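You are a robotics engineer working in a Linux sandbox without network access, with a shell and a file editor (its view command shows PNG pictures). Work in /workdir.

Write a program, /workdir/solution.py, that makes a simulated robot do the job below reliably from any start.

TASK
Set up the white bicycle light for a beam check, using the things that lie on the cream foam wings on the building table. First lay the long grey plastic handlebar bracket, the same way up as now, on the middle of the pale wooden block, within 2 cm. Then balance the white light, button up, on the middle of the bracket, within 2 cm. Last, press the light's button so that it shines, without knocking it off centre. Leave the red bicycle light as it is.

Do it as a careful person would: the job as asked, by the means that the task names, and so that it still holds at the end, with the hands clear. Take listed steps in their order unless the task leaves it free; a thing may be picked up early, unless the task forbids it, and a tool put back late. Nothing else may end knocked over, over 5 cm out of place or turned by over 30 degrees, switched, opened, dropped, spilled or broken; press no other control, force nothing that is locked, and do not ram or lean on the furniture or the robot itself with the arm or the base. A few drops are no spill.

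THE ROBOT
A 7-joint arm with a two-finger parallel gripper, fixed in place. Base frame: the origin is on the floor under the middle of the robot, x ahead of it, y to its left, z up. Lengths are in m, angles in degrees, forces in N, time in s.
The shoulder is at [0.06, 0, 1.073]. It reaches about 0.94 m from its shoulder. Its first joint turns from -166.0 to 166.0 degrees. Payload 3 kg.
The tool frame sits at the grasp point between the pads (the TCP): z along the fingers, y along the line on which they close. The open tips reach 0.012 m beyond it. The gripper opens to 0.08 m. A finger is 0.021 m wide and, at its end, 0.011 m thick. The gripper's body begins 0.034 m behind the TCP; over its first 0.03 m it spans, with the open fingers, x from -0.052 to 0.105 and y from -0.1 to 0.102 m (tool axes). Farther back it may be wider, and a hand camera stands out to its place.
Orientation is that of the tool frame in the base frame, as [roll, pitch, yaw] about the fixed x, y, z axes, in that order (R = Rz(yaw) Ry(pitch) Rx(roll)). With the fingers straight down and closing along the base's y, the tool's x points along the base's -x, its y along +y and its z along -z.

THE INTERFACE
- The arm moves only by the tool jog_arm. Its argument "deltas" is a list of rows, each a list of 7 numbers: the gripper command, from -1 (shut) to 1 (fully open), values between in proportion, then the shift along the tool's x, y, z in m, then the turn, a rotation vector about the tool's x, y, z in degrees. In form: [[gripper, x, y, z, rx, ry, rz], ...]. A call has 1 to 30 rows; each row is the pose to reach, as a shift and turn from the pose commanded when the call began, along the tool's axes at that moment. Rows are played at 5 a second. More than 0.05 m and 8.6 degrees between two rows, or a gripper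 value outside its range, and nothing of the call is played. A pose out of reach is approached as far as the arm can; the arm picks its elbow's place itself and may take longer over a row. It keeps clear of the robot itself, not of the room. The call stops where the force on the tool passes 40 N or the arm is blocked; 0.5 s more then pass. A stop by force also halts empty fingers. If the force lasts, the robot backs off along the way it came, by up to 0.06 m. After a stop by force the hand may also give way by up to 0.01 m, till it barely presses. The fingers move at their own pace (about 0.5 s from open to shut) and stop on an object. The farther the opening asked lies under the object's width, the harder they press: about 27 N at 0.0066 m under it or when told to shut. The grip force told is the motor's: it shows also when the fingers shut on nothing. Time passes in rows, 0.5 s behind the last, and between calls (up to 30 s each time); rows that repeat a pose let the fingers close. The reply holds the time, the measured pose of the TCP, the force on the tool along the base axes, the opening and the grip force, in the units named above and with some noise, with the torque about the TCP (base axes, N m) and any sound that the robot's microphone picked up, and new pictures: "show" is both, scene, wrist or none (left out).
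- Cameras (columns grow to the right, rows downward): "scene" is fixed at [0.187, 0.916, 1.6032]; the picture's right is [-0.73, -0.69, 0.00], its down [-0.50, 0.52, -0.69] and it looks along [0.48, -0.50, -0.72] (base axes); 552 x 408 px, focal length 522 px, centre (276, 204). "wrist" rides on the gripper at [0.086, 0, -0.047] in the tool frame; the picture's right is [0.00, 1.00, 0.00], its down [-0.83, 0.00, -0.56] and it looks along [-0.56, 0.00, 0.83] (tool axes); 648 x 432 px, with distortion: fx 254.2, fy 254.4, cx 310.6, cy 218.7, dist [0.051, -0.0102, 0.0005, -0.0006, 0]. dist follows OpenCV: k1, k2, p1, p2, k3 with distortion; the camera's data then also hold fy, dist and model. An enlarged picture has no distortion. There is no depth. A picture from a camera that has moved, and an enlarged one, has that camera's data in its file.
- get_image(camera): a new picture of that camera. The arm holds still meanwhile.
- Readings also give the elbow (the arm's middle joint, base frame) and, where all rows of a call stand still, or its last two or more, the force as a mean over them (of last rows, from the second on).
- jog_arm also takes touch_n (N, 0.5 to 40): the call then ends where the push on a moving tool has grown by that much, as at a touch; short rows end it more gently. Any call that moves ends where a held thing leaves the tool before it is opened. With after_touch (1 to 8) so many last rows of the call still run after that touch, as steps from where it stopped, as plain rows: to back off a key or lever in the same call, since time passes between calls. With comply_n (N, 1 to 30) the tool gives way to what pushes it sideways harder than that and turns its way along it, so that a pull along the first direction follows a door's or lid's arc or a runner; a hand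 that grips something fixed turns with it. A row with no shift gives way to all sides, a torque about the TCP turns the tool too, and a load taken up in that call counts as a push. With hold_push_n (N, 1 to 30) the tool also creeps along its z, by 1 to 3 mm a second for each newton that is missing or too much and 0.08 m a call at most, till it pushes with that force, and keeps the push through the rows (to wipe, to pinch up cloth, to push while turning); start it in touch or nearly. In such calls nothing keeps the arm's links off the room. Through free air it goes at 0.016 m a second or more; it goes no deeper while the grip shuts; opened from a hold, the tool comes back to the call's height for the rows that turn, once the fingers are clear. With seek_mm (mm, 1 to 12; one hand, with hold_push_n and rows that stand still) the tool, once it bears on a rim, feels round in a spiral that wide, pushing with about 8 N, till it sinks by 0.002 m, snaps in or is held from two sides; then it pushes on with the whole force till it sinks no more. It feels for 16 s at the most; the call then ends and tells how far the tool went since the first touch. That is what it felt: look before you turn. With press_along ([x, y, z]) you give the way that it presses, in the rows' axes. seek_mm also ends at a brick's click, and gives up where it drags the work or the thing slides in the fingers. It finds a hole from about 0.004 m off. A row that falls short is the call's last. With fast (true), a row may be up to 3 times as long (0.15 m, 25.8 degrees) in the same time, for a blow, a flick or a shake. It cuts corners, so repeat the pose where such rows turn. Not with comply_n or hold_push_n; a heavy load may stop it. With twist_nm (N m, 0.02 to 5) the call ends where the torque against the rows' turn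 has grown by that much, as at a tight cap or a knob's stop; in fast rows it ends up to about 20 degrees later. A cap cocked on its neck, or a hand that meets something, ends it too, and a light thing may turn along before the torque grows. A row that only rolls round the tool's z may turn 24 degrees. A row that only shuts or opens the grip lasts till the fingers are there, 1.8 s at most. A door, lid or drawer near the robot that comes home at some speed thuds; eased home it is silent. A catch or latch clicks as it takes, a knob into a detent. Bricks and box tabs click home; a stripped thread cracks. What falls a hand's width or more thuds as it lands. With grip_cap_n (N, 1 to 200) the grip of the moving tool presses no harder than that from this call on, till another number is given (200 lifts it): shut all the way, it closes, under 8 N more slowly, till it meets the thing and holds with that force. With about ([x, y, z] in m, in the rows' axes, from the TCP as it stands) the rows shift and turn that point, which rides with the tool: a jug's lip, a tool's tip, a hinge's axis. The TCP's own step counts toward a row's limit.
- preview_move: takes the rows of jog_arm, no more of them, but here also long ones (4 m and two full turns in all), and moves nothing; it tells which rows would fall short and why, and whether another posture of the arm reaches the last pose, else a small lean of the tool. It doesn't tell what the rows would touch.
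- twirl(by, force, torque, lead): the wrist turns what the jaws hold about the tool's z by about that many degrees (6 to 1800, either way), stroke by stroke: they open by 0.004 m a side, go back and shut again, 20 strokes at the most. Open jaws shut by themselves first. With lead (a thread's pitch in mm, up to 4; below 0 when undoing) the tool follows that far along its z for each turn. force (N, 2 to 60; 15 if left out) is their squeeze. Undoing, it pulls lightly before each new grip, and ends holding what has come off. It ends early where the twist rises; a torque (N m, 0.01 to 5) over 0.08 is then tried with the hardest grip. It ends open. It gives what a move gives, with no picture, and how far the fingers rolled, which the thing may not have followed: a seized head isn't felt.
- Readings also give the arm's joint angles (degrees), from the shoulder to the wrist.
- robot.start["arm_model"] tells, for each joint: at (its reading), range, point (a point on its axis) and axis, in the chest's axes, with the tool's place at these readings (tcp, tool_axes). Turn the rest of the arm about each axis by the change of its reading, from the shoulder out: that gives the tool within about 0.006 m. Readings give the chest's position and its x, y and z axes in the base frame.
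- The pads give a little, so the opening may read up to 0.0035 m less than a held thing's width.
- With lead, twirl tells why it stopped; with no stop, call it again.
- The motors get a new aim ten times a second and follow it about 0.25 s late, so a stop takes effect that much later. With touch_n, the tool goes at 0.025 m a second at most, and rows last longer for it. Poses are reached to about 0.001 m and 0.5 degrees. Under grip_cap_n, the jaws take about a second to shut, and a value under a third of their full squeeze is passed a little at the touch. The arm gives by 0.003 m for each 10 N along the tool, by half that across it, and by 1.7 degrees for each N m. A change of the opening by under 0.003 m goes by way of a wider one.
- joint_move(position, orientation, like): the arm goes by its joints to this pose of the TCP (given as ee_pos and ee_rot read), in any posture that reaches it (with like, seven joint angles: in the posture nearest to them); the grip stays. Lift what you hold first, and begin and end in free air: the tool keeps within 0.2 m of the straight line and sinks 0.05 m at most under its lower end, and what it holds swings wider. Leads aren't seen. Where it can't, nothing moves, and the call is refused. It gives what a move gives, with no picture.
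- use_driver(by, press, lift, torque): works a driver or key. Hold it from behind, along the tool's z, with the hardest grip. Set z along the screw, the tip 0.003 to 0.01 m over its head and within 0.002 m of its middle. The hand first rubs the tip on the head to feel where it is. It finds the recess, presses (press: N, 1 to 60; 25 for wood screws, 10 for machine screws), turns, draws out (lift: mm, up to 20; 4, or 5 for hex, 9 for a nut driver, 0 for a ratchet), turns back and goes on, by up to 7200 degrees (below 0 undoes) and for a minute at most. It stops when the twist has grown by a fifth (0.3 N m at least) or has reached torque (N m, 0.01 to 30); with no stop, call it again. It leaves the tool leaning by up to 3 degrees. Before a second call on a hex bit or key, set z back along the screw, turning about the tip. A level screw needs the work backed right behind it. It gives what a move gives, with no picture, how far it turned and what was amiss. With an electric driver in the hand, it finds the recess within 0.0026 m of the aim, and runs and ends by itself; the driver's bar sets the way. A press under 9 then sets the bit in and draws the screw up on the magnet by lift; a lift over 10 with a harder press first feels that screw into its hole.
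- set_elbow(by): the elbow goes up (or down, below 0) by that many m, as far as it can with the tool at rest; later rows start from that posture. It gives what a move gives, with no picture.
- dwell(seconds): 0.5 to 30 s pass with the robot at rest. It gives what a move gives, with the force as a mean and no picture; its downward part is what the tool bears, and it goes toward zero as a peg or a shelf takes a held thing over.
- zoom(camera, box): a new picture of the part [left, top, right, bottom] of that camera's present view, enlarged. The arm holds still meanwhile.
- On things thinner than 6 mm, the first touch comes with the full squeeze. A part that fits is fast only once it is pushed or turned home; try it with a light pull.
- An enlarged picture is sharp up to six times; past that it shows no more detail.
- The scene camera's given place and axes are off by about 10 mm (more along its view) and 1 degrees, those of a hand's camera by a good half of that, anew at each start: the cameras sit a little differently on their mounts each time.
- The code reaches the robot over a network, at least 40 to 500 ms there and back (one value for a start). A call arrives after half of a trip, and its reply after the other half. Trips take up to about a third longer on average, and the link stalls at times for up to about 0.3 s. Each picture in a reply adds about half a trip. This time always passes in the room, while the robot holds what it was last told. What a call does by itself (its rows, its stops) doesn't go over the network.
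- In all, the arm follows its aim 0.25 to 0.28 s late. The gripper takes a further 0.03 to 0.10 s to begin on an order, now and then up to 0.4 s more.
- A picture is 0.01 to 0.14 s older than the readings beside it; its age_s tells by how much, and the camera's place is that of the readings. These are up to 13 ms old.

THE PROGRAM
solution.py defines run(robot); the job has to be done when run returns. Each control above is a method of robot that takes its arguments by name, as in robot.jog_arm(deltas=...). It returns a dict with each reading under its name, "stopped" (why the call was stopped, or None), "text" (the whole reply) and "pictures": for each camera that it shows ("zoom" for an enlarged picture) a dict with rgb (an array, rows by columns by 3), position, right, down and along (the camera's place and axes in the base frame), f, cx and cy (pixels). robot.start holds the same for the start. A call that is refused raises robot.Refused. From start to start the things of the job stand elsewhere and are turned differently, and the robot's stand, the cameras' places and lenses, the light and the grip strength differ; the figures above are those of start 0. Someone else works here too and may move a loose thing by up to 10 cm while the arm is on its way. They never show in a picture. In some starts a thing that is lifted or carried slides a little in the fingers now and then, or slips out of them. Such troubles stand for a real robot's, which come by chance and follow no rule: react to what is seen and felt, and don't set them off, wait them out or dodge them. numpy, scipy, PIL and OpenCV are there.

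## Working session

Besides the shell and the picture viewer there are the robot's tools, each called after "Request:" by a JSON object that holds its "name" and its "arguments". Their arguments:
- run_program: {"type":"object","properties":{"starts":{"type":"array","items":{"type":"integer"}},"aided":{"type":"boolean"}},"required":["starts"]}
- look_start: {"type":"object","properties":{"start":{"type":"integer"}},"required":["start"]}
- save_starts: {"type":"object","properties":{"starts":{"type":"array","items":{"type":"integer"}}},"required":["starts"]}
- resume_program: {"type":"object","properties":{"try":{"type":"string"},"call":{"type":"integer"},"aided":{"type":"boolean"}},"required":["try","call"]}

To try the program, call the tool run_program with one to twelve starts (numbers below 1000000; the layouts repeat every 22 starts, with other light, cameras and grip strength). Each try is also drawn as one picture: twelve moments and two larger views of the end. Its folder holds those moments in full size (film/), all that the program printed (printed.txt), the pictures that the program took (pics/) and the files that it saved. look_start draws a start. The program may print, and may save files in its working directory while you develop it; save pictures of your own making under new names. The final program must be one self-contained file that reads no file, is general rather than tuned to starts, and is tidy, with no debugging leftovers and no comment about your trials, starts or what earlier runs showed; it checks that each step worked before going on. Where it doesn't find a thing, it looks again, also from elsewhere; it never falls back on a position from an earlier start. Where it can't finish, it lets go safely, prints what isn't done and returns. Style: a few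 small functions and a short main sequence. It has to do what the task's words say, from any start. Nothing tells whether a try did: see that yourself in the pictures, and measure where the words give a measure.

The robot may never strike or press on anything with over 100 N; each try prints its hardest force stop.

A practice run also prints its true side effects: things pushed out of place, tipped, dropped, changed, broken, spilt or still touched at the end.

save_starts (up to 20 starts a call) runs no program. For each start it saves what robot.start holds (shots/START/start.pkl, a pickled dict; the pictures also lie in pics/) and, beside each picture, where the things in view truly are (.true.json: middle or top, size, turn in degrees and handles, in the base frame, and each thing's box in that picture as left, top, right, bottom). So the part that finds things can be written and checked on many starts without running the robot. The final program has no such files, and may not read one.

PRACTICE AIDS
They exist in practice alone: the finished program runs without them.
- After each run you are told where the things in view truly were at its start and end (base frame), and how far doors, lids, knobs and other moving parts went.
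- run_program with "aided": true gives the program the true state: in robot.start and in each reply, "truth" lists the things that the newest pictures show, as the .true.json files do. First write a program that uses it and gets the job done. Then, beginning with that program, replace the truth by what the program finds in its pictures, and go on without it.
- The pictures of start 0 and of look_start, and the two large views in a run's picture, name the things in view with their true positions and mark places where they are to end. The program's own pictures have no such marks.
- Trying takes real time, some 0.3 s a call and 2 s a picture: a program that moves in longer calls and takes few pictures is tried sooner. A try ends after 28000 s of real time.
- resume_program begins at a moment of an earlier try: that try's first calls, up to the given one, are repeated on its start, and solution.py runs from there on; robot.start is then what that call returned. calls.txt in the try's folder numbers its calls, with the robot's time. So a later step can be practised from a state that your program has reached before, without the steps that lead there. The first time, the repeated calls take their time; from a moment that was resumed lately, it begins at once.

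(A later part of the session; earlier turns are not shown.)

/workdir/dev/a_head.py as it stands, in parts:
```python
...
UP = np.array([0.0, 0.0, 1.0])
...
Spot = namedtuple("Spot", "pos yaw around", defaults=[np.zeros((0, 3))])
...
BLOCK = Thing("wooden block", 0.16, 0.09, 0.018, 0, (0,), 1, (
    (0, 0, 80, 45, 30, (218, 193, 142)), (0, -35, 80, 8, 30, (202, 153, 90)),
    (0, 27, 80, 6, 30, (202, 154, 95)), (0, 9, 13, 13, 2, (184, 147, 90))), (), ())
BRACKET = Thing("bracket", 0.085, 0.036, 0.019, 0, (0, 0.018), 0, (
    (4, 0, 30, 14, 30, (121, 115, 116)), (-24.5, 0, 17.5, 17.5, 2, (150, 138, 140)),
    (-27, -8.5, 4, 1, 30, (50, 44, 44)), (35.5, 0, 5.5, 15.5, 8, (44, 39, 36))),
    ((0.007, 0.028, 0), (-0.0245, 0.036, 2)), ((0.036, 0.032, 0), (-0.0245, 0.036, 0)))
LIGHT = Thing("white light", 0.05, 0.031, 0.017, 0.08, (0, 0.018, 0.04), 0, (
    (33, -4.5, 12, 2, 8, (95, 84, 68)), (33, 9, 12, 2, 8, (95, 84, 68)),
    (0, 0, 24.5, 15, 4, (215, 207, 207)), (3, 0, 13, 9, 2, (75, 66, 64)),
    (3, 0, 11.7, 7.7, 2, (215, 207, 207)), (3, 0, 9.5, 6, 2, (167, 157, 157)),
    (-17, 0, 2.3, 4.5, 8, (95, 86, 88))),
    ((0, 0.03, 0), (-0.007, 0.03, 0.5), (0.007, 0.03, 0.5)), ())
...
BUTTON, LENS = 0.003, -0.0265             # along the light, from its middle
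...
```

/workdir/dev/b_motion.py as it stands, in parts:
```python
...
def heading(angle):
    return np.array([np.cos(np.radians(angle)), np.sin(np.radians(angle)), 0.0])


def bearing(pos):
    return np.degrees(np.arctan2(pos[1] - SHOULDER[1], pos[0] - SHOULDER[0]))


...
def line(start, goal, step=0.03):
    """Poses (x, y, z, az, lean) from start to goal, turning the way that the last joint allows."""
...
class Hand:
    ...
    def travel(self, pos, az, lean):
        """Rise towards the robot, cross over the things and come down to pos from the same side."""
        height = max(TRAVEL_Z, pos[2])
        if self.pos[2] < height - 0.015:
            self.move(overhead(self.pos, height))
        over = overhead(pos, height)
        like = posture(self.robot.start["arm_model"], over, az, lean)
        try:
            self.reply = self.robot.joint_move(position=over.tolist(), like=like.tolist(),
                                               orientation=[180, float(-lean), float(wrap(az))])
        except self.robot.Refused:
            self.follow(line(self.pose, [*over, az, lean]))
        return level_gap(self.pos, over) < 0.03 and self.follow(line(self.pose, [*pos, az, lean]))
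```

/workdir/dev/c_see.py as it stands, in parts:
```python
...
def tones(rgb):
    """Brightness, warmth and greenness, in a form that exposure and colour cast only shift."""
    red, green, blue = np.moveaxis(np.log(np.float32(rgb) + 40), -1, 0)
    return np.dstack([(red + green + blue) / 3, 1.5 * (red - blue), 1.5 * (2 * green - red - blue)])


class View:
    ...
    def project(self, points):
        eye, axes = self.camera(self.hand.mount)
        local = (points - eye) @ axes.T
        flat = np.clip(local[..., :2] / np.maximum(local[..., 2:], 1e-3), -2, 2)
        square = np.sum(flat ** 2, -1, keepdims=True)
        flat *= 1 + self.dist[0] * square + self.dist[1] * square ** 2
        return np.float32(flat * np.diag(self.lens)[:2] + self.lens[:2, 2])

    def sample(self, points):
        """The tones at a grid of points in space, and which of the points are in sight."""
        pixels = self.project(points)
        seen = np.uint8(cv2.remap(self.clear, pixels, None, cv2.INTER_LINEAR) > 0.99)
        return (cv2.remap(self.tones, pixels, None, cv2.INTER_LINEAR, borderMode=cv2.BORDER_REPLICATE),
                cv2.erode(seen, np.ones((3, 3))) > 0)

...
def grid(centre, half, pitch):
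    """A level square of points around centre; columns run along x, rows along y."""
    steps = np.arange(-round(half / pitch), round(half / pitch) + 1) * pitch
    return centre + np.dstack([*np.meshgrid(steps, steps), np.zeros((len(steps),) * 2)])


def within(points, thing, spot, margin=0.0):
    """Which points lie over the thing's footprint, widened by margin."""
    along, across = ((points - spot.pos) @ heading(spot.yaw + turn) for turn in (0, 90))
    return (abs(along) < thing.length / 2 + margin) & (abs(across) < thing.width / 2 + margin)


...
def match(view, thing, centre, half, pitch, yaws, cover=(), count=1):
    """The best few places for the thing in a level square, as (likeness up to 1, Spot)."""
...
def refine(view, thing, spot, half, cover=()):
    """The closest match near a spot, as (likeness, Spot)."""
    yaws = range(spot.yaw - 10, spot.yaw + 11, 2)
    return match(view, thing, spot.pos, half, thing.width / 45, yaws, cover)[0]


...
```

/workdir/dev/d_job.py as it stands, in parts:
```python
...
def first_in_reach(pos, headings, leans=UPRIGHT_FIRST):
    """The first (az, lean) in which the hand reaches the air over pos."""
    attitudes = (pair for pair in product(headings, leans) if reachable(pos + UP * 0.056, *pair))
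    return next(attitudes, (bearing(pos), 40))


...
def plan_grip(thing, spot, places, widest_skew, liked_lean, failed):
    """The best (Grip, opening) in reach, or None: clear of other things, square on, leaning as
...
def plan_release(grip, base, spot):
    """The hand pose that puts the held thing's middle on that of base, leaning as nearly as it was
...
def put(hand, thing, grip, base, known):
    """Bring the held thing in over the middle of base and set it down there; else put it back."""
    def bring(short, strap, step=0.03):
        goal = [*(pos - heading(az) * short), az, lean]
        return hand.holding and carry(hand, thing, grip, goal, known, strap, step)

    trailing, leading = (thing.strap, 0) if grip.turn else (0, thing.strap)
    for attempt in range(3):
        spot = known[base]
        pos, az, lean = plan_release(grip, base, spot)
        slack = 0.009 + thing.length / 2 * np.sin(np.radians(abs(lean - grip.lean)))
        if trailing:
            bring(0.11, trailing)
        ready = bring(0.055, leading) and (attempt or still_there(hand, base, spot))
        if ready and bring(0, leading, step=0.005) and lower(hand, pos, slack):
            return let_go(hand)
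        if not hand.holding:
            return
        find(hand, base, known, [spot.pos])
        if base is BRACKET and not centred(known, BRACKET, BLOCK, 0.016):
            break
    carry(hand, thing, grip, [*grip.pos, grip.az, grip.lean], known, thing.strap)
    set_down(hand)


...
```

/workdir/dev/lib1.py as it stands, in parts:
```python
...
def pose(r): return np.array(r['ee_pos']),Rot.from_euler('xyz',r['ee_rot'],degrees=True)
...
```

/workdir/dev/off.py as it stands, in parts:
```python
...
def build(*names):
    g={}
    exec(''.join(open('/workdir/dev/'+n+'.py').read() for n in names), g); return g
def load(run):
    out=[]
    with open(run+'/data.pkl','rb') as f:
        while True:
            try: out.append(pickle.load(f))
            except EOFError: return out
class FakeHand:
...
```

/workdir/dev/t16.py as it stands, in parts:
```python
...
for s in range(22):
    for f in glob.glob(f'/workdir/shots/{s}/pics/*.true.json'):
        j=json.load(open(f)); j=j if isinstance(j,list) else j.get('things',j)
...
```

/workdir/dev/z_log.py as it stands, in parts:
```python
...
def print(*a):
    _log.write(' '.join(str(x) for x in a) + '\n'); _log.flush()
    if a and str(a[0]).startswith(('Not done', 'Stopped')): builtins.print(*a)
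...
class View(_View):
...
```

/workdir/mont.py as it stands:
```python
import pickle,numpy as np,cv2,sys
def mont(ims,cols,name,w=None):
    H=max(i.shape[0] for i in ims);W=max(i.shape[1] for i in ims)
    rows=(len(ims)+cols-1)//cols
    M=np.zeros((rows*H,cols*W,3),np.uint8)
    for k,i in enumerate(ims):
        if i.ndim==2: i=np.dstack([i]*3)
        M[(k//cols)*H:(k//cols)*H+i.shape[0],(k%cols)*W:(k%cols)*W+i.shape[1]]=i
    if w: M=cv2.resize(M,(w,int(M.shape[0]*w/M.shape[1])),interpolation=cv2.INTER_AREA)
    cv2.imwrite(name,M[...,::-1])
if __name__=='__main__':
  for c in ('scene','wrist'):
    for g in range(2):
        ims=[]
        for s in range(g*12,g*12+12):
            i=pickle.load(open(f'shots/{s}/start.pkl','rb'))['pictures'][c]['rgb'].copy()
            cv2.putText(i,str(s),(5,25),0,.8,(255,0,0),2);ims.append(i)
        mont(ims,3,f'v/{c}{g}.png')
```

```bash
cd /workdir && grep -n 'GRIP' runs/034_start73/log.txt; awk '/GRIP/{c++} c>=3' runs/034_start73/log.txt | sed 's/  */ /g' | cut -c1-200 | head -70
```

```text
27:GRIP [0.494 0.674 0.909] az 436 skew -14 turn 180 lean 20 ahead 0.007 crowd 0.00 liked 26
44:GRIP [0.5   0.67  0.909] az 434 skew 0 turn 180 lean 20 ahead 0.007 crowd 0.00 liked 26
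58:GRIP [0.502 0.725 0.906] az 432 skew 0 turn 180 lean 35 ahead 0.007 crowd 0.00 liked 26
78:GRIP [0.522 0.329 0.911] az 346 skew 0 turn 180 lean 20 ahead 0.000 crowd 0.00 liked 28
GRIP [0.502 0.725 0.906] az 432 skew 0 turn 180 lean 35 ahead 0.007 crowd 0.00 liked 26
open 0.046 0.0464 0.1 
go 195.3 travel [0.476 0.682 0.956] az 72 ln 35 e [0 0 0] w 0.0464 0.0 
STILL bracket True 0.81 err [ 0 -2 0] 0 tilt 3
go 199.1 take [0.502 0.725 0.934] az 72 ln 35 e [-1 0 1] w 0.0464 0.1 
go 201.4 take [0.502 0.725 0.906] az 72 ln 35 e [ 1 0 -1] w 0.0464 0.1 
open 0 0.0273 26.8 
go 207.0 carry [0.752 0.439 0.94 ] az 27 ln 35 e [ 0 -1 1] w 0.027 26.3 zmax 0.940 
STILL wooden block True 0.76 err [ 0 -1 0] -1 tilt 3
go 211.3 carry [0.801 0.464 0.94 ] az 27 ln 35 e [-1 0 -2] w 0.027 26.8 zmax 0.940 
go 213.0 lower [0.801 0.464 0.917] az 27 ln 35 e [ 0 1 13] w 0.027 26.9 STOP the force on the tool chang 
open 0.032 0.0322 0.0 
open 0.046 0.0461 0.1 
go 218.2 let_go [0.8 0.464 0.959] az 27 ln 35 e [0 0 1] w 0.0461 0.1 
go 220.0 travel [0.759 0.438 1.009] az 26 ln 35 e [ 1 -1 0] w 0.0461 0.1 
go 223.0 travel [0.7 0.4 1.009] az 32 ln 34 e [1 0 0] w 0.0461 0.2 
go 226.7 look_from [0.756 0.435 1.009] az 32 ln 34 e [-1 0 0] w 0.0461 0.0 
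go 228.9 inspect [0.726 0.382 1.009] az 32 ln 34 e [1 0 0] w 0.0461 0.0 
go 231.2 inspect [0.695 0.433 1.009] az 32 ln 34 e [-1 1 1] w 0.0461 0.1 
SEE brack 84 [0.808 0.468 0.924] 208 err [ 0 -1 -1] 1 tilt 3 | (woode 46)
GRIP [0.522 0.329 0.911] az 346 skew 0 turn 180 lean 20 ahead 0.000 crowd 0.00 liked 28
open 0.048 0.0483 0.0 
go 242.6 travel [0.522 0.329 0.961] az -14 ln 20 e [-1 0 0] w 0.0483 0.0 
STILL white light True 0.74 err [ 0 0 -1] 2 tilt 3
go 245.1 take [0.522 0.329 0.939] az -14 ln 20 e [0 0 1] w 0.0483 0.0 
go 247.4 take [0.522 0.329 0.911] az -14 ln 20 e [1 1 0] w 0.0483 0.0 
open 0 0.0293 27.3 
go 252.8 carry [0.711 0.416 0.939] az 28 ln 27 e [-1 0 -1] w 0.0292 26.5 zmax 1.026 
go 254.4 carry [0.76 0.442 0.959] az 28 ln 27 e [ 1 -1 2] w 0.0291 26.4 zmax 0.959 
STILL bracket True 0.90 err [ 0 -1 -1] 1 tilt 3
go 258.8 carry [0.808 0.468 0.959] az 28 ln 27 e [-1 0 -2] w 0.0289 25.0 zmax 0.959 
go 260.8 lower [0.808 0.468 0.934] az 28 ln 27 e [ 1 1 11] w 0.0289 25.8 STOP the force on the tool chang 
open 0.034 0.0337 0.1 
open 0.048 0.0477 0.0 
go 265.8 let_go [0.809 0.469 0.975] az 28 ln 27 e [ 0 -1 -1] w 0.0477 0.2 
go 267.3 travel [0.773 0.446 1.016] az 28 ln 27 e [ 0 0 -1] w 0.0477 0.1 
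go 270.8 travel [0.7 0.4 1.016] az 32 ln 34 e [-1 1 0] w 0.0477 0.1 
go 274.6 look_from [0.758 0.436 1.016] az 32 ln 34 e [ 0 1 -1] w 0.0477 0.1 
go 276.9 inspect [0.73 0.384 1.016] az 32 ln 34 e [-1 0 0] w 0.0477 0.0 
go 279.0 inspect [0.699 0.435 1.016] az 32 ln 34 e [-1 0 -1] w 0.0477 0.1 
SEE white 88 [0.814 0.47 0.942] 210 err [ 1 -1 -1] 2 tilt 3 | (woode 43)
open 0.08 0.0799 0.1 
go 288.4 travel [0.702 0.398 0.995] az 32 ln 34 e [ 0 0 -1] w 0.0799 0.1 
go 294.4 look_from [0.808 0.464 0.995] az 32 ln 34 e [-2 -2 1] w 0.0799 0.1 
SHINES 5.34
open 0 0.0 19.0 
go 300.4 travel [0.814 0.47 0.972] az 30 ln 28 e [0 1 0] w 0.0 19.5 
go 305.5 press [0.814 0.47 0.98 ] az 30 ln 28 e [0 0 9] w 0.0 18.8 ['heard: click, click, click']
open 0.08 0.0801 0.2 
go 311.6 travel [0.702 0.398 0.995] az 32 ln 34 e [1 0 1] w 0.0801 0.1 
go 317.7 look_from [0.808 0.464 0.995] az 32 ln 34 e [-1 -1 -1] w 0.0801 0.0 
SHINES 5.46
go 320.4 travel [0.788 0.451 1.017] az 32 ln 34 e [ 1 -1 0] w 0.0801 0.2 
go 323.7 travel [0.701 0.399 1.017] az 32 ln 34 e [0 0 1] w 0.0801 0.1 
go 327.8 look_from [0.763 0.438 1.017] az 32 ln 34 e [-1 0 -1] w 0.0801 0.0 
go 330.1 inspect [0.734 0.385 1.016] az 32 ln 34 e [1 1 1] w 0.0801 0.1 
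go 332.2 inspect [0.702 0.436 1.016] az 32 ln 34 e [-1 -1 0] w 0.0801 0.0 
SEE white 86 [0.813 0.47 0.944] 210 err [ 0 -1 1] 2 tilt 3
go 337.9 run [0.656 0.404 1.08 ] az 32 ln 34 e [ 2 0 -1] w 0.0801 0.1 
```

```bash
cd /workdir && sed -n 20,58p runs/034_start73/log.txt | sed 's/  */ /g' | grep -v -E 'travel|inspect|look_from' | cut -c1-200; ls runs | tr '\n' ' '; for f in runs/0[23]*_start*; do [ -f $f/log.txt ] && echo $f $(grep -E 'zmax|^GRIP' $f/log.txt | sed -E 's/.*zmax ([0-9.]+).*/\1/; s/^GRIP.*/|/' | tr '\n' ' '); done | tail -70
```

```text
SEE white 78 [0.522 0.329 0.91 ] 166 err [ 0 0 -1] 2 tilt 3
SIGHT bracket [0.492 0.681] [0.816 0.624] [0.38 0.323]
SEE brack 89 [0.494 0.681 0.91 ] 270 err [ 1 -1 2] 0 tilt 3
GRIP [0.494 0.674 0.909] az 436 skew -14 turn 180 lean 20 ahead 0.007 crowd 0.00 liked 26
open 0.046 0.0466 0.1 
STILL bracket True 0.79 err [ 1 -1 2] 0 tilt 3
go 119.9 take [0.494 0.674 0.937] az 76 ln 20 e [0 2 0] w 0.0466 0.1 
go 122.2 take [0.494 0.674 0.909] az 76 ln 20 e [ 0 -1 0] w 0.0466 0.0 
open 0 0.0274 27.1 
go 126.1 carry [0.752 0.439 0.943] az 56 ln 21 e [-153 141 -7] w 0.0 19.6 zmax 0.943 STOP the held thing left the too 
SEE brack 70 [0.504 0.675 0.91 ] 252 err [ 3 -3 1] -2 tilt 3
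SEE brack 89 [0.502 0.677 0.91 ] 254 err [ 1 -1 1] 0 tilt 3 | (woode 42)
GRIP [0.5 0.67 0.909] az 434 skew 0 turn 180 lean 20 ahead 0.007 crowd 0.00 liked 26
open 0.046 0.0464 0.0 
STILL bracket False 0.12 err [ -2 -56 4] 2 tilt 3
SEE brack 88 [0.504 0.731 0.906] 252 err [ 0 -2 0] 0 tilt 3 | (woode 46)
SEE brack 88 [0.504 0.731 0.906] 252 err [ 0 -2 0] 0 tilt 3 | (woode 44)
GRIP [0.502 0.725 0.906] az 432 skew 0 turn 180 lean 35 ahead 0.007 crowd 0.00 liked 26
003_start4 004_start4 005_start5 006_start12 006_start17 006_start8 007_start5 008_start12 008_start17 008_start7 008_start8 009_start12 010_start12 011_start12 012_start0 013_start10 013_start16 013_start17 013_start19 013_start6 013_start7 014_start0 015_start7 016_start7 017_start7 018_start7 019_start10 019_start12 019_start6 020_start12 021_start7 022_start19 023_start42 023_start43 023_start44 023_start45 023_start46 023_start47 024_start19 025_start19 026_start0 026_start19 026_start5 027_start0 028_start0 029_start0 029_start19 030_start27 030_start5 031_start0 031_start5 032_start0 032_start5 033_start66 033_start67 033_start68 033_start69 033_start70 033_start71 033_start72 033_start73 034_start73 runs/022_start19 | 0.980 0.942 | | 1.020
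runs/023_start42 | 0.944 0.942 | 0.940 0.962 0.962
runs/023_start43 | 0.936 0.936 | 1.012 0.958 0.958
runs/023_start44 | | | 0.976 0.940 | 0.940 | | 0.940 0.960 0.960
runs/023_start45 | 0.942 0.942 | 0.970 0.960 0.960
runs/023_start46 | 0.942 0.942 | 0.942 0.960 0.960
runs/023_start47 | | | 0.974 0.942 | 0.958 0.960 0.960
runs/024_start19
runs/025_start19 |
runs/026_start0 |
runs/026_start19 |
runs/026_start5 |
runs/027_start0 |
runs/028_start0
runs/029_start0 | | | | | | |
runs/029_start19 |
runs/030_start27 | | | | | | | | | | | |
runs/030_start5 | | | | | | | | | | |
runs/031_start0 | | | | | |
runs/031_start5 |
runs/032_start0 | | | | |
runs/032_start5 | | | | | |
runs/034_start73 | 0.943 | | 0.940 0.940 | 1.026 0.959 0.959
```

```bash
cd /workdir && cat dev/lens.py; cat dev/off.py; cat dev/t6.py | head -40
```

```text
import pickle,glob,sys,cv2
sys.path.insert(0,'/workdir')
from mont import mont
ims=[]
for r in sorted(x for a in sys.argv[1:] for x in glob.glob('/workdir/runs/'+a+'*')):
    P=[]
    try:
        with open(r+'/zoom.pkl','rb') as f:
            while True: P.append(pickle.load(f))
    except (EOFError,FileNotFoundError): pass
    for p in P[:1]+P[-1:]:
        im=cv2.resize(p['rgb'],(160,160),interpolation=cv2.INTER_AREA); cv2.putText(im,r.split('start')[1]+'/%d'%(len(P)//2),(3,15),0,.5,(255,0,0),1); ims.append(im)
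mont(ims,8,'/workdir/v/m.png')
import pickle, sys, glob, time
sys.path.insert(0,'/workdir')
def build(*names):
    g={}
    exec(''.join(open('/workdir/dev/'+n+'.py').read() for n in names), g); return g
def load(run):
    out=[]
    with open(run+'/data.pkl','rb') as f:
        while True:
            try: out.append(pickle.load(f))
            except EOFError: return out
class FakeHand:
    def __init__(s):
        import numpy as np; s.mount=np.zeros(6); s.holding=False; s.views=[]
    def at(s,d):
        import numpy as np
        s.pos=np.array(d['ee_pos']); s.az=d['ee_rot'][2]; s.lean=-d['ee_rot'][1]; s.width=d['width']; s.holding=0.02<s.width<0.037; return s
def tru(d,name): return next((t for t in d['truth'] if t['name']==name),None)
RUNS=sorted(r for r in glob.glob('/workdir/runs/0[1-9]*') if glob.glob(r+'/data.pkl') and r.split('/')[-1]>='011')

def groups(D):
    import numpy as np
    out=[]; i=0
    while i<len(D):
        if D[i]['tag']=='inspect':
            n=3
            if i+3<len(D) and D[i+3]['tag']=='inspect' and D[i+3]['clock']-D[i+2]['clock']<3: n=4
            out.append((i,n)); i+=n
        else: i+=1
    return out
from off import *
G=build('a_head','b_motion','c_see'); globals().update(G)
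np.set_printoptions(precision=1,suppress=True,linewidth=170)
NAME={BLOCK:'spruce block',BRACKET:'handlebar bracket',LIGHT:'white bicycle light'}
```

```bash
cd /workdir && cat > dev/lens3.py <<'E'
import glob,sys,cv2
sys.path.insert(0,'/workdir')
from mont import mont
ims=[]
for r in sorted((x for a in sys.argv[1:] for x in glob.glob('/workdir/runs/'+a+'*')), key=lambda r:(r.split('_start')[0],int(r.split('start')[1]))):
    P=sorted(glob.glob(r+'/pics/*zoom*.png'))
    for p in P[:1]+P[-1:]:
        im=cv2.resize(cv2.imread(p)[...,::-1],(200,200),interpolation=cv2.INTER_AREA).copy(); cv2.putText(im,r.split('start')[1]+'/%d'%(len(P)//2),(3,15),0,.5,(255,0,0),1); ims.append(im)
mont(ims,6,'/workdir/v/m.png')
E
python3 dev/lens3.py 033 034
```

```text
(no output)
```

View /workdir/v/m.png

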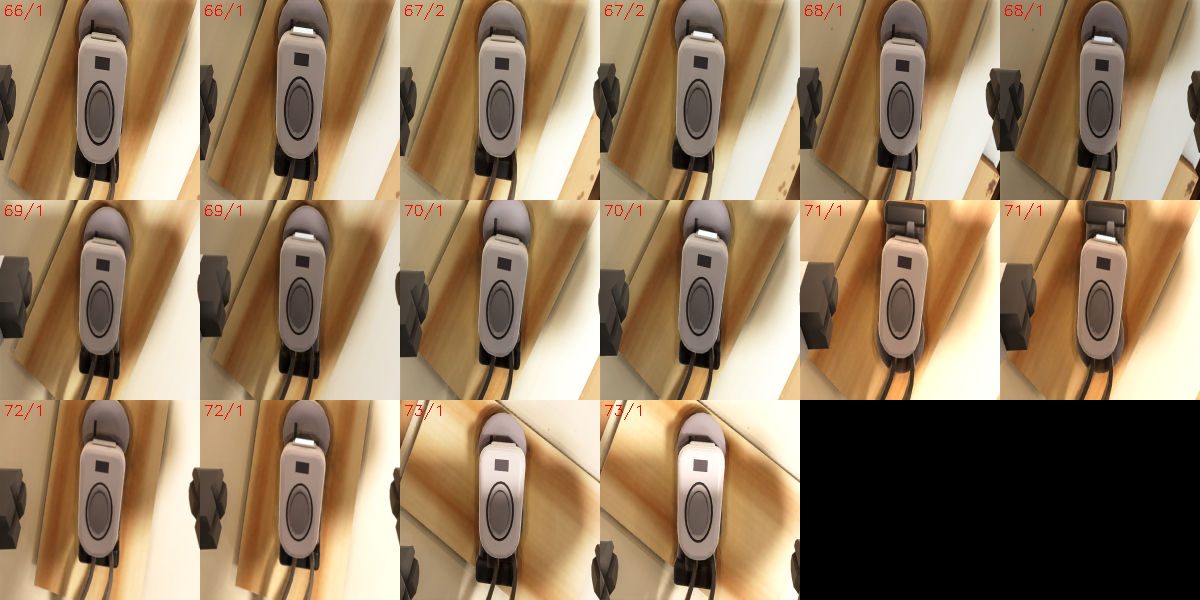

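```bash
cd /workdir && python3 - <<'E'
import glob,cv2,numpy as np,json
from mont import mont
ims=[]
for r in ('034_start73','033_start71','033_start67'):
  for p in sorted(glob.glob(f'runs/{r}/pics/*zoom*.png'))[-2:]:
    im=cv2.imread(p)[...,::-1]; print(p,im.shape); h,w=im.shape[:2]
    ims.append(cv2.resize(im[int(h*.05):int(h*.45),int(w*.3):int(w*.7)],(400,400)))
mont(ims,4,'v/a.png')
E
grep -h 'press' runs/0[12]*/log.txt | grep -o 'heard.*' | sort | uniq -c; grep -h -E 'SHINES|press.*heard' runs/0{19,20,21,22,23}*/log.txt | sed -E 's/.*heard: //' | tr '\n' ' '
```

```text
runs/034_start73/pics/171_zoom.png (436, 648, 3)
runs/034_start73/pics/182_zoom.png (436, 648, 3)
runs/033_start71/pics/152_zoom.png (436, 648, 3)
runs/033_start71/pics/163_zoom.png (436, 648, 3)
runs/033_start67/pics/182_zoom.png (436, 648, 3)
runs/033_start67/pics/193_zoom.png (436, 648, 3)
     10 heard: click']
      8 heard: click, click']
SHINES 4.95 click, click'] SHINES 4.90 SHINES 4.89 click, click'] SHINES 4.93 SHINES 4.91 click, click'] SHINES 4.94 SHINES 4.89 click'] SHINES 4.97 SHINES 4.85 click'] SHINES 4.88 SHINES 4.99 click'] SHINES 4.95 SHINES 5.25 click, click'] SHINES 5.28 SHINES 5.27 click, click'] SHINES 5.27 SHINES 5.35 click, click'] SHINES 5.60 SHINES 4.97 click'] SHINES 4.93 SHINES 4.78 click, click'] SHINES 4.94 click'] SHINES True 1.35 back 0.07 max 5.37 5.69 click'] SHINES True 0.57 back -0.09 max 5.36 5.65 click'] SHINES False 0.08 back -0.06 max 5.48 5.53 click, click'] SHINES True 0.25 back 0.17 max 5.54 5.66 click'] SHINES True 0.47 back 0.06 max 5.49 5.68 click'] SHINES True 0.30 back 0.07 max 5.53 5.66 click'] SHINES True 1.09 back -0.01 max 5.41 5.69 grep: runs/020*/log.txt: No such file or directory
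grep: runs/021*/log.txt: No such file or directory
```

View /workdir/v/a.png

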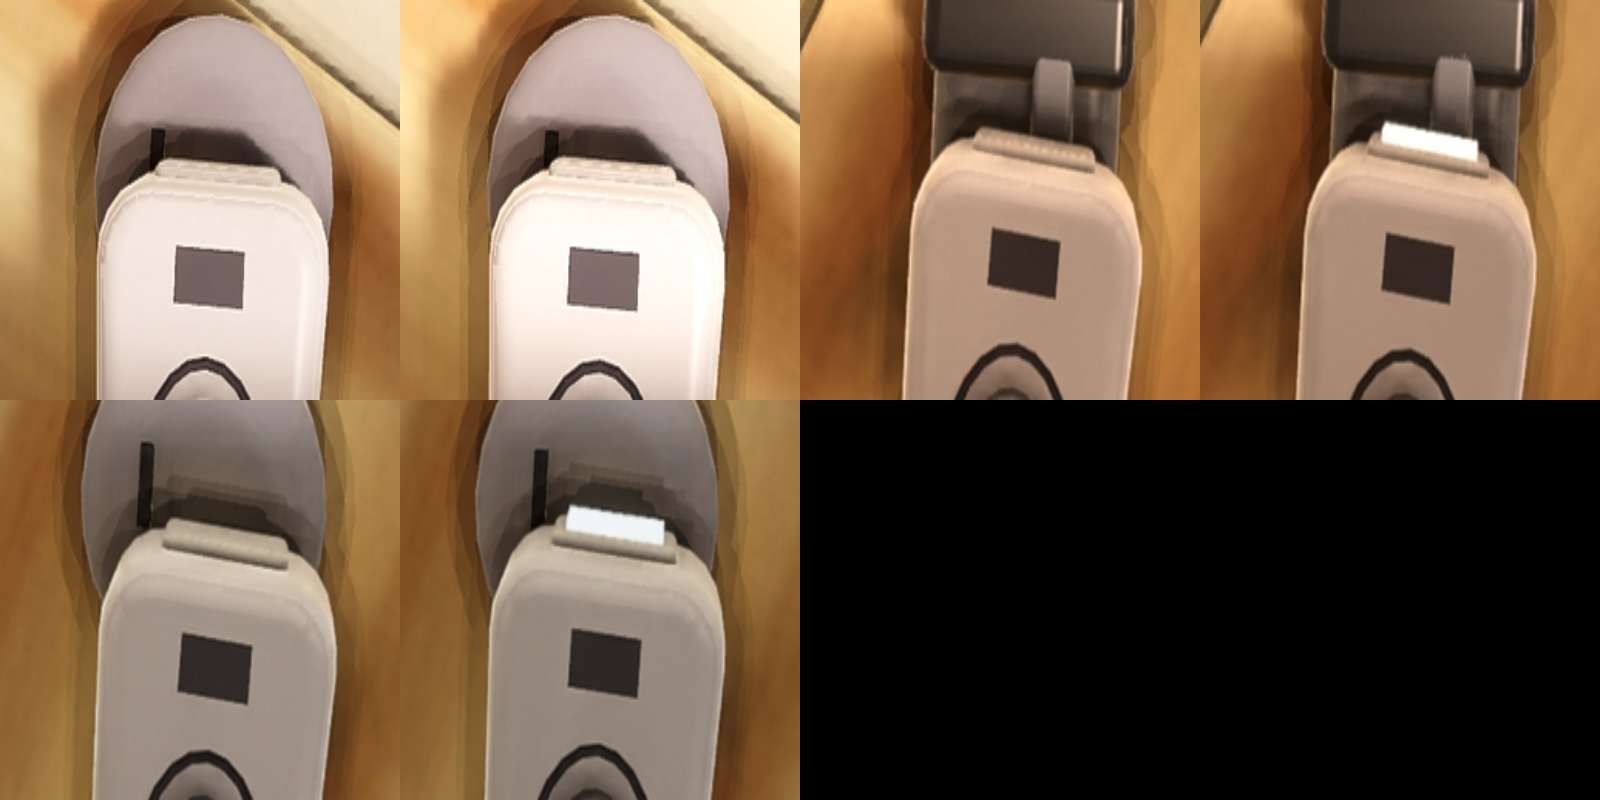

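```bash
cd /workdir && ls runs/*/pics/*zoom*.png | cut -d/ -f2 | uniq -c | tr '\n' ' '; cat runs/034_start73/pics/171_zoom.json; cat > dev/t30.py <<'E'
from off import *
import json,cv2,numpy as np
G=build('a_head','b_motion','c_see'); globals().update(G)
from mont import mont
def zooms(prefixes):
    for a in prefixes:
        for r in sorted(glob.glob('/workdir/runs/'+a+'*')):
            for p in sorted(glob.glob(r+'/pics/*zoom*.png')):
                d=json.load(open(p[:-3]+'json')); d={k:(np.array(v) if isinstance(v,list) else v) for k,v in d.items()}
                d['rgb']=np.ascontiguousarray(cv2.imread(p)[...,::-1]); yield r.split('/')[-1],p[-12:-9],d
def prep(d):
    h=FakeHand(); h.pos=np.array([0,0,3.]); h.az=0; h.lean=0; h.width=0.08
    v=View(h,d); v.clear=np.ones(v.tones.shape[:2],np.float32)
    H,W=d['rgb'].shape[:2]
    ray=d['along']+d['right']*(W/2-d['cx'])/d['f']+d['down']*(H/2-d['cy'])/d['f']
    c=d['position']+ray*(-0.14/ray[2])
    s,sp=match(v,LIGHT,c,0.015,LIGHT.width/22,range(0,360,6))[0]
    s,sp=refine(v,LIGHT,sp,0.005)
    return v,s,sp
if __name__=='__main__':
    out=[];ims=[]
    for r,n,d in zooms(sys.argv[1:]):
        v,s,sp=prep(d)
        axes=np.array([heading(sp.yaw),heading(sp.yaw+90),UP])
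        pts=sp.pos+grid(np.array([LENS,0,-0.006]),0.012,0.00025)@axes
        im=cv2.remap(d['rgb'],v.project(pts),None,cv2.INTER_LINEAR)
        out.append((r,n,s,v.sample(pts)[0],np.median(v.tones,(0,1))))
        im=cv2.resize(im,(120,120)); cv2.putText(im,'%s %s'%(r.replace('_start','s')[1:],n),(2,10),0,.36,(255,0,0),1); ims.append(im)
    pickle.dump(out,open('/workdir/dev/lens.pkl','wb')); mont(ims,12,'/workdir/v/a.png')
E
cd dev && python3 t30.py 019 022 023 033 034
```

```text
      6 003_start4       4 004_start4       7 005_start5       7 006_start12       7 006_start17       7 006_start8       2 023_start42       2 023_start43       4 023_start44       2 023_start45       2 023_start46       2 023_start47       2 033_start66       4 033_start67       2 033_start68       2 033_start69       2 033_start70       2 033_start71       2 033_start72       2 034_start73 {"position": [0.8451, 0.4836, 1.0833], "right": [0.5242, -0.8515, -0.0035], "down": [-0.8515, -0.5243, 0.0067], "along": [-0.0076, -0.0006, -1.0], "f": 704.1, "cx": 360.9, "cy": 37.8, "age_s": 0.033}
```

View /workdir/v/a.png

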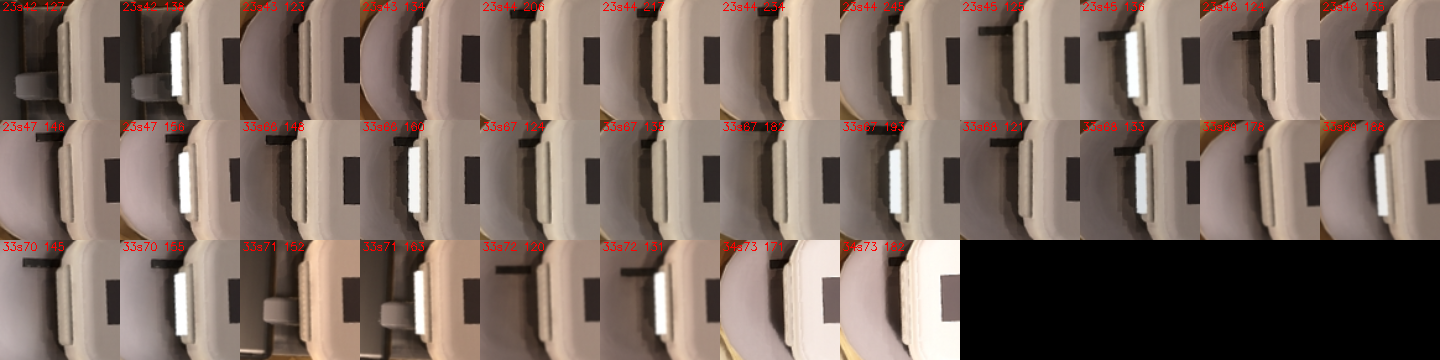

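```bash
cd /workdir/dev && python3 - <<'E'
import pickle,numpy as np
from scipy.ndimage import maximum_filter1d as mx
D=pickle.load(open('lens.pkl','rb'))
import matplotlib; matplotlib.use('Agg')
E
python3 - <<'E'
import pickle,numpy as np
from scipy.ndimage import maximum_filter1d as mx
D=pickle.load(open('/workdir/dev/lens.pkl','rb'))
np.set_printoptions(precision=1,linewidth=200)
def prof(e): return np.median((e[3]@[1,-1/3,0])[32:65],0)
for a,b in zip(D[::2],D[1::2]):
    p,q=prof(a),prof(b); sh=(b[4]-a[4])@[1,-1/3,0]
    w=slice(18,51)
    o=[(q-sh-mx(p,k))[w].max() for k in (5,7,9,13)]
    i=(q-sh-mx(p,7))[w].argmax()+18
    print(a[0],a[1],'%.2f'%a[2],'old %.2f'%(q[w].max()-p[w].max()),'shift %.2f'%sh,'new',' '.join('%.2f'%x for x in o),'at %.1f mm val %.2f'%((i-48)/4,q[i]), 'body %.2f'%q[60:70].mean())
for e in D[-2:]+D[-6:-4]: print(np.round(prof(e)[18:60:2],1))
E
```

```text
023_start42 127 0.78 old 0.68 shift 0.07 new 1.61 1.59 1.55 0.70 at -1.5 mm val 5.69 body 5.32
023_start43 123 0.73 old 0.58 shift 0.08 new 1.43 1.42 1.37 0.52 at -1.2 mm val 5.62 body 5.23
023_start44 206 0.75 old 0.06 shift 0.05 new 0.05 0.04 0.03 0.01 at -7.5 mm val 4.95 body 5.36
023_start44 234 0.75 old 0.29 shift -0.10 new 0.48 0.48 0.46 0.42 at -1.5 mm val 5.65 body 5.28
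023_start45 125 0.76 old 0.36 shift -0.02 new 1.42 1.39 1.32 0.47 at -2.2 mm val 5.69 body 5.33
023_start46 124 0.56 old 0.40 shift -0.06 new 0.98 0.46 0.46 0.45 at -0.2 mm val 5.65 body 5.30
023_start47 146 0.67 old 0.55 shift 0.06 new 0.47 0.42 0.40 0.40 at 0.2 mm val 5.69 body 5.26
033_start66 148 0.75 old 0.38 shift -0.05 new 1.13 0.47 0.47 0.47 at -2.0 mm val 5.66 body 5.27
033_start67 124 0.76 old -0.03 shift -0.04 new 0.73 0.24 0.04 -0.01 at -1.5 mm val 4.98 body 5.31
033_start67 182 0.76 old 0.35 shift -0.04 new 0.83 0.49 0.47 0.40 at -1.8 mm val 5.65 body 5.31
033_start68 121 0.69 old 0.42 shift -0.08 new 0.53 0.53 0.50 0.44 at -0.5 mm val 5.58 body 5.20
033_start69 178 0.71 old 0.46 shift -0.06 new 0.98 0.54 0.49 0.45 at -0.5 mm val 5.57 body 5.25
033_start70 145 0.72 old 0.44 shift -0.01 new 0.51 0.49 0.46 0.41 at -0.5 mm val 5.69 body 5.33
033_start71 152 0.79 old 0.56 shift -0.04 new 1.24 0.88 0.65 0.50 at -1.0 mm val 5.32 body 5.29
033_start72 120 0.66 old 0.52 shift 0.03 new 0.63 0.53 0.49 0.46 at -0.5 mm val 5.68 body 5.32
034_start73 171 0.72 old 0.06 shift 0.07 new 0.32 -0.00 -0.01 -0.02 at -4.8 mm val 5.33 body 5.61
[5.3 5.3 5.3 5.3 5.3 5.3 5.3 5.2 5.2 5.2 5.1 4.6 4.4 4.3 4.3 4.3 4.2 5.3 5.4 5.4 5.5]
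[5.4 5.4 5.4 5.3 5.3 5.3 5.3 5.3 5.2 5.  4.6 4.4 4.3 4.3 4.3 4.3 5.4 5.5 5.5 5.5 5.5]
[4.5 4.9 4.9 4.9 4.9 4.8 4.8 4.8 4.7 4.5 4.4 4.4 4.3 4.2 4.  5.  5.1 5.2 5.1 4.9 5.3]
[4.4 4.3 4.1 4.1 4.4 4.6 4.6 4.6 4.5 4.4 4.2 4.2 4.3 5.3 5.7 5.7 5.7 5.3 5.1 4.8 5.3]Traceback (most recent call last):
  File "<stdin>", line 4, in <module>
ModuleNotFoundError: No module named 'matplotlib'
```

```bash
cd /workdir && ls shots | tr '\n' ' '; python3 - <<'E'
import json,glob
d=json.load(open(glob.glob('shots/7/pics/*scene.true.json')[0]))
for t in (d if isinstance(d,list) else d.get('things',d)): print({k:v for k,v in t.items() if k not in('box',)})
E
```

```text
0 1 10 11 12 13 14 15 16 17 18 19 2 20 21 22 23 24 25 26 27 28 29 3 30 31 32 33 34 35 36 37 38 39 4 5 6 7 8 9 {'name': 'handlebar bracket', 'centre': [0.493, 0.682, 0.9], 'size': [0.085, 0.036, 0.022], 'yaw': -90.0, 'tilt': 3, 'foot_top_z': [0.887, 0.914]}
{'name': 'spruce block', 'centre': [0.807, 0.468, 0.897], 'size': [0.16, 0.09, 0.018], 'yaw': 93.0, 'tilt': 3, 'foot_top_z': [0.884, 0.91]}
{'name': 'white bicycle light', 'centre': [0.522, 0.329, 0.903], 'size': [0.05, 0.031, 0.017], 'yaw': 164.0, 'tilt': 3, 'foot_top_z': [0.893, 0.912]}
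{'name': 'white light button', 'centre': [0.519, 0.331, 0.912], 'handles': [[0.519, 0.331, 0.914]], 'moves': 'slides', 'axis': [0.0, -0.05, -1.0], 'now': -0.0, 'shut_open': [0.0, 0.001]}
{'name': 'blue battery pack', 'centre': [0.393, 0.329, 0.915], 'size': [0.037, 0.106, 0.042], 'yaw': -96.0, 'tilt': 3, 'foot_top_z': [0.893, 0.937]}
{'name': 'balance lead', 'centre': [0.302, 0.324, 0.911], 'moves': 'turns', 'axis': [-0.56, 0.83, 0.0], 'pivot': [0.343, 0.333, 0.907], 'now': -0.1, 'shut_open': [-80.0, 80.0]}
{'name': 'black battery lead', 'centre': [0.317, 0.331, 0.898], 'moves': 'turns', 'axis': [0.35, 0.94, 0.0], 'pivot': [0.342, 0.325, 0.9], 'now': -0.3, 'shut_open': [-70.0, 70.0]}
{'name': 'rubber strap', 'centre': [0.471, 0.348, 0.896], 'moves': 'turns', 'axis': [-0.27, -0.96, 0.05], 'pivot': [0.501, 0.335, 0.898], 'now': 0.2, 'shut_open': [-85.0, 85.0]}
{'name': 'red battery lead', 'centre': [0.314, 0.345, 0.9], 'moves': 'turns', 'axis': [0.38, 0.92, 0.0], 'pivot': [0.343, 0.337, 0.901], 'now': -0.5, 'shut_open': [-70.0, 70.0]}
{'name': 'black battery lead', 'centre': [0.279, 0.366, 0.902], 'moves': 'turns', 'axis': [0.0, 0.0, 1.0], 'pivot': [0.3, 0.341, 0.897], 'now': 0.0, 'shut_open': [-80.0, 80.0]}
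```

```bash
cd /workdir && cat > dev/t31.py <<'E'
# offline carry planning on true layouts
from off import *
import json,cv2,numpy as np
G=build('a_head','b_motion','c_see','d_job'); globals().update(G)
from mont import mont
def truth(s):
    T={}
    for f in glob.glob(f'/workdir/shots/{s}/pics/*.true.json'):
        d=json.load(open(f))
        for t in (d if isinstance(d,list) else d.get('things',d)):
            T[(t['name'],tuple(t['centre']))]=t
    return list(T.values())
def top(t):
    c=np.array(t['centre']); a,b,h=t['size']
    xs,ys=np.meshgrid(np.arange(-a/2,a/2+1e-4,0.004),np.arange(-b/2,b/2+1e-4,0.004))
    return c+np.outer(xs,heading(t['yaw']))+np.outer(ys,heading(t['yaw']+90))+UP*h/2
class FH:
    holding=True
    def __init__(s,g): s.pose=np.array([*g.pos,g.az,g.lean]); s.log=[]
    pos=property(lambda s:s.pose[:3])
    def follow(s,path,**k): s.log+=list(path); s.pose=np.array(path[-1]); return True
def draw(T,logs,s):
    im=np.full((400,400,3),230,np.uint8); c=np.mean([t['centre'] for t in T if t['name'] in('spruce block','white bicycle light','handlebar bracket')],0)
    px=lambda p:(int(200+(p[0]-c[0])*550),int(200-(p[1]-c[1])*550))
    for t in T:
        if 'size' in t:
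            a,b,h=t['size']; q=[np.array(t['centre'])+heading(t['yaw'])*a/2*i+heading(t['yaw']+90)*b/2*j for i,j in((1,1),(1,-1),(-1,-1),(-1,1))]
            cv2.polylines(im,[np.int32([px(p) for p in q])],True,(200,0,0) if 'red' in t['name'] else (0,0,0),1)
    for log,g,th in logs:
        for p in log:
            m=p[:3]+heading(p[3])*g.ahead; d=heading(p[3]+g.turn); k=np.clip((p[2]-g.pos[2]-0.028)/0.06,0,1)
            cv2.line(im,px(m-d*th.length/2),px(m+d*(th.length/2+th.strap)),(int(255*k),int(170*(1-k)),200*(th is BRACKET)),1); cv2.circle(im,px(m),2,(0,0,0),-1)
    cv2.putText(im,str(s),(5,25),0,.8,(255,0,0),2); return im
ims=[]
for s in range(22):
    T=truth(s); N={BLOCK:'spruce block',BRACKET:'handlebar bracket',LIGHT:'white bicycle light'}
    P=np.concatenate([top(t) for t in T if 'size' in t and max(t['size'])<0.2 and t['centre'][2]<0.95 and t['centre'][2]>0.88])
    known={}
    for th,n in N.items():
        t=next(t for t in T if t['name']==n); pos=np.array(t['centre'])+UP*th.height/2
        known[th]=Spot(pos,int(t['yaw']),P[np.abs(P-pos)[:,:2].max(1)<0.18])
    logs=[];txt=''
    for th,base in((BRACKET,BLOCK),(LIGHT,BRACKET)):
        _,liked=first_in_reach(known[base].pos+UP*0.02,[bearing(known[base].pos)])
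        pl=plan_grip(th,known[th],th.grips,21,liked,[])
        if not pl: txt+=' none'; pl=plan_grip(th,known[th],th.ends,35,0,[])
        g=pl[0]; h=FH(g); pos,az,lean=plan_release(g,base,known[base])
        G['still_there']=lambda *a:True; G['lower']=lambda *a:True; G['let_go']=lambda *a:None
        t0=time.time(); put(h,th,g,base,known); z=np.array(h.log)[:,2]-g.pos[2]
        txt+=' | %s turn %3d rows %2d zmax %3d  risk %3d %.1fs'%(th.name[:5],g.turn,len(z),z.max()*1e3,np.maximum(z-0.05,0).sum()*1e3,time.time()-t0)
        logs.append((h.log,g,th))
        old=known[th]; new=Spot(known[base].pos+UP*th.height,int(az+g.turn))
        P=P[~within(P,th,old,0.004)]
        known[th]=new._replace(around=P[np.abs(P-new.pos)[:,:2].max(1)<0.18])
    print(s,txt); ims.append(draw(T,logs,s))
mont(ims,6,'/workdir/v/a.png',1900)
E
cd dev && python3 t31.py
```

```text
0  none | brack turn 180 rows 28 zmax  34  risk   0 0.0s | white turn 180 rows 25 zmax  58  risk 127 0.2s
1  | brack turn 180 rows 28 zmax  32  risk   0 0.0s | white turn 180 rows 25 zmax  92  risk 170 0.2s
2  | brack turn 180 rows 28 zmax  30  risk   0 0.0s | white turn 180 rows 26 zmax  52  risk  33 0.1s
3  none | brack turn 180 rows 28 zmax  33  risk   0 0.0s | white turn 180 rows 29 zmax  57  risk 112 0.2s
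4  | brack turn 180 rows 27 zmax  35  risk   0 0.0s | white turn 180 rows 38 zmax  92  risk 485 0.2s
5  | brack turn   0 rows 31 zmax  30  risk   0 0.0s | white turn 180 rows 36 zmax  67  risk  47 0.2s
6  | brack turn   0 rows 32 zmax  36  risk   0 0.0s | white turn 180 rows 47 zmax  56  risk  97 0.2s
7  | brack turn 180 rows 26 zmax  28  risk   0 0.0s | white turn 180 rows 28 zmax 112  risk 299 0.2s
8  none | brack turn 180 rows 26 zmax  31  risk   0 0.1s | white turn 180 rows 37 zmax  73  risk 277 0.2s
9  | brack turn 180 rows 27 zmax  31  risk   0 0.0s | white turn   0 rows 37 zmax 112  risk 1825 0.1s
10  | brack turn 180 rows 25 zmax  31  risk   0 0.1s | white turn 180 rows 33 zmax 117  risk 796 0.2s
11  | brack turn 180 rows 25 zmax  28  risk   0 0.0s | white turn 180 rows 31 zmax  91  risk 138 0.1s
12  none | brack turn 180 rows 26 zmax  31  risk   0 0.0s | white turn   0 rows 35 zmax 111  risk 1537 0.1s
13  | brack turn 180 rows 23 zmax  35  risk   0 0.0s | white turn 180 rows 47 zmax 104  risk 478 0.1s
14  none | brack turn 180 rows 25 zmax  30  risk   0 0.0s | white turn 180 rows 47 zmax 106  risk 780 0.1s
15  | brack turn   0 rows 30 zmax  31  risk   0 0.0s | white turn 180 rows 36 zmax  83  risk 353 0.2s
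16  | brack turn 180 rows 23 zmax  31  risk   0 0.0s | white turn 180 rows 28 zmax 121  risk 453 0.2s
17  | brack turn 180 rows 27 zmax  28  risk   0 0.0s | white turn 180 rows 39 zmax  41  risk   0 0.1s
18  | brack turn 180 rows 24 zmax  28  risk   0 0.0s | white turn   0 rows 36 zmax 104  risk 1407 0.1s
19  | brack turn 180 rows 28 zmax  31  risk   0 0.0s | white turn 180 rows 51 zmax  51  risk  19 0.1s
20  | brack turn   0 rows 31 zmax  35  risk   0 0.0s | white turn 180 rows 23 zmax  56  risk  97 0.1s
21  | brack turn 180 rows 25 zmax  28  risk   0 0.0s | white turn 180 rows 36 zmax  47  risk   0 0.1s
```

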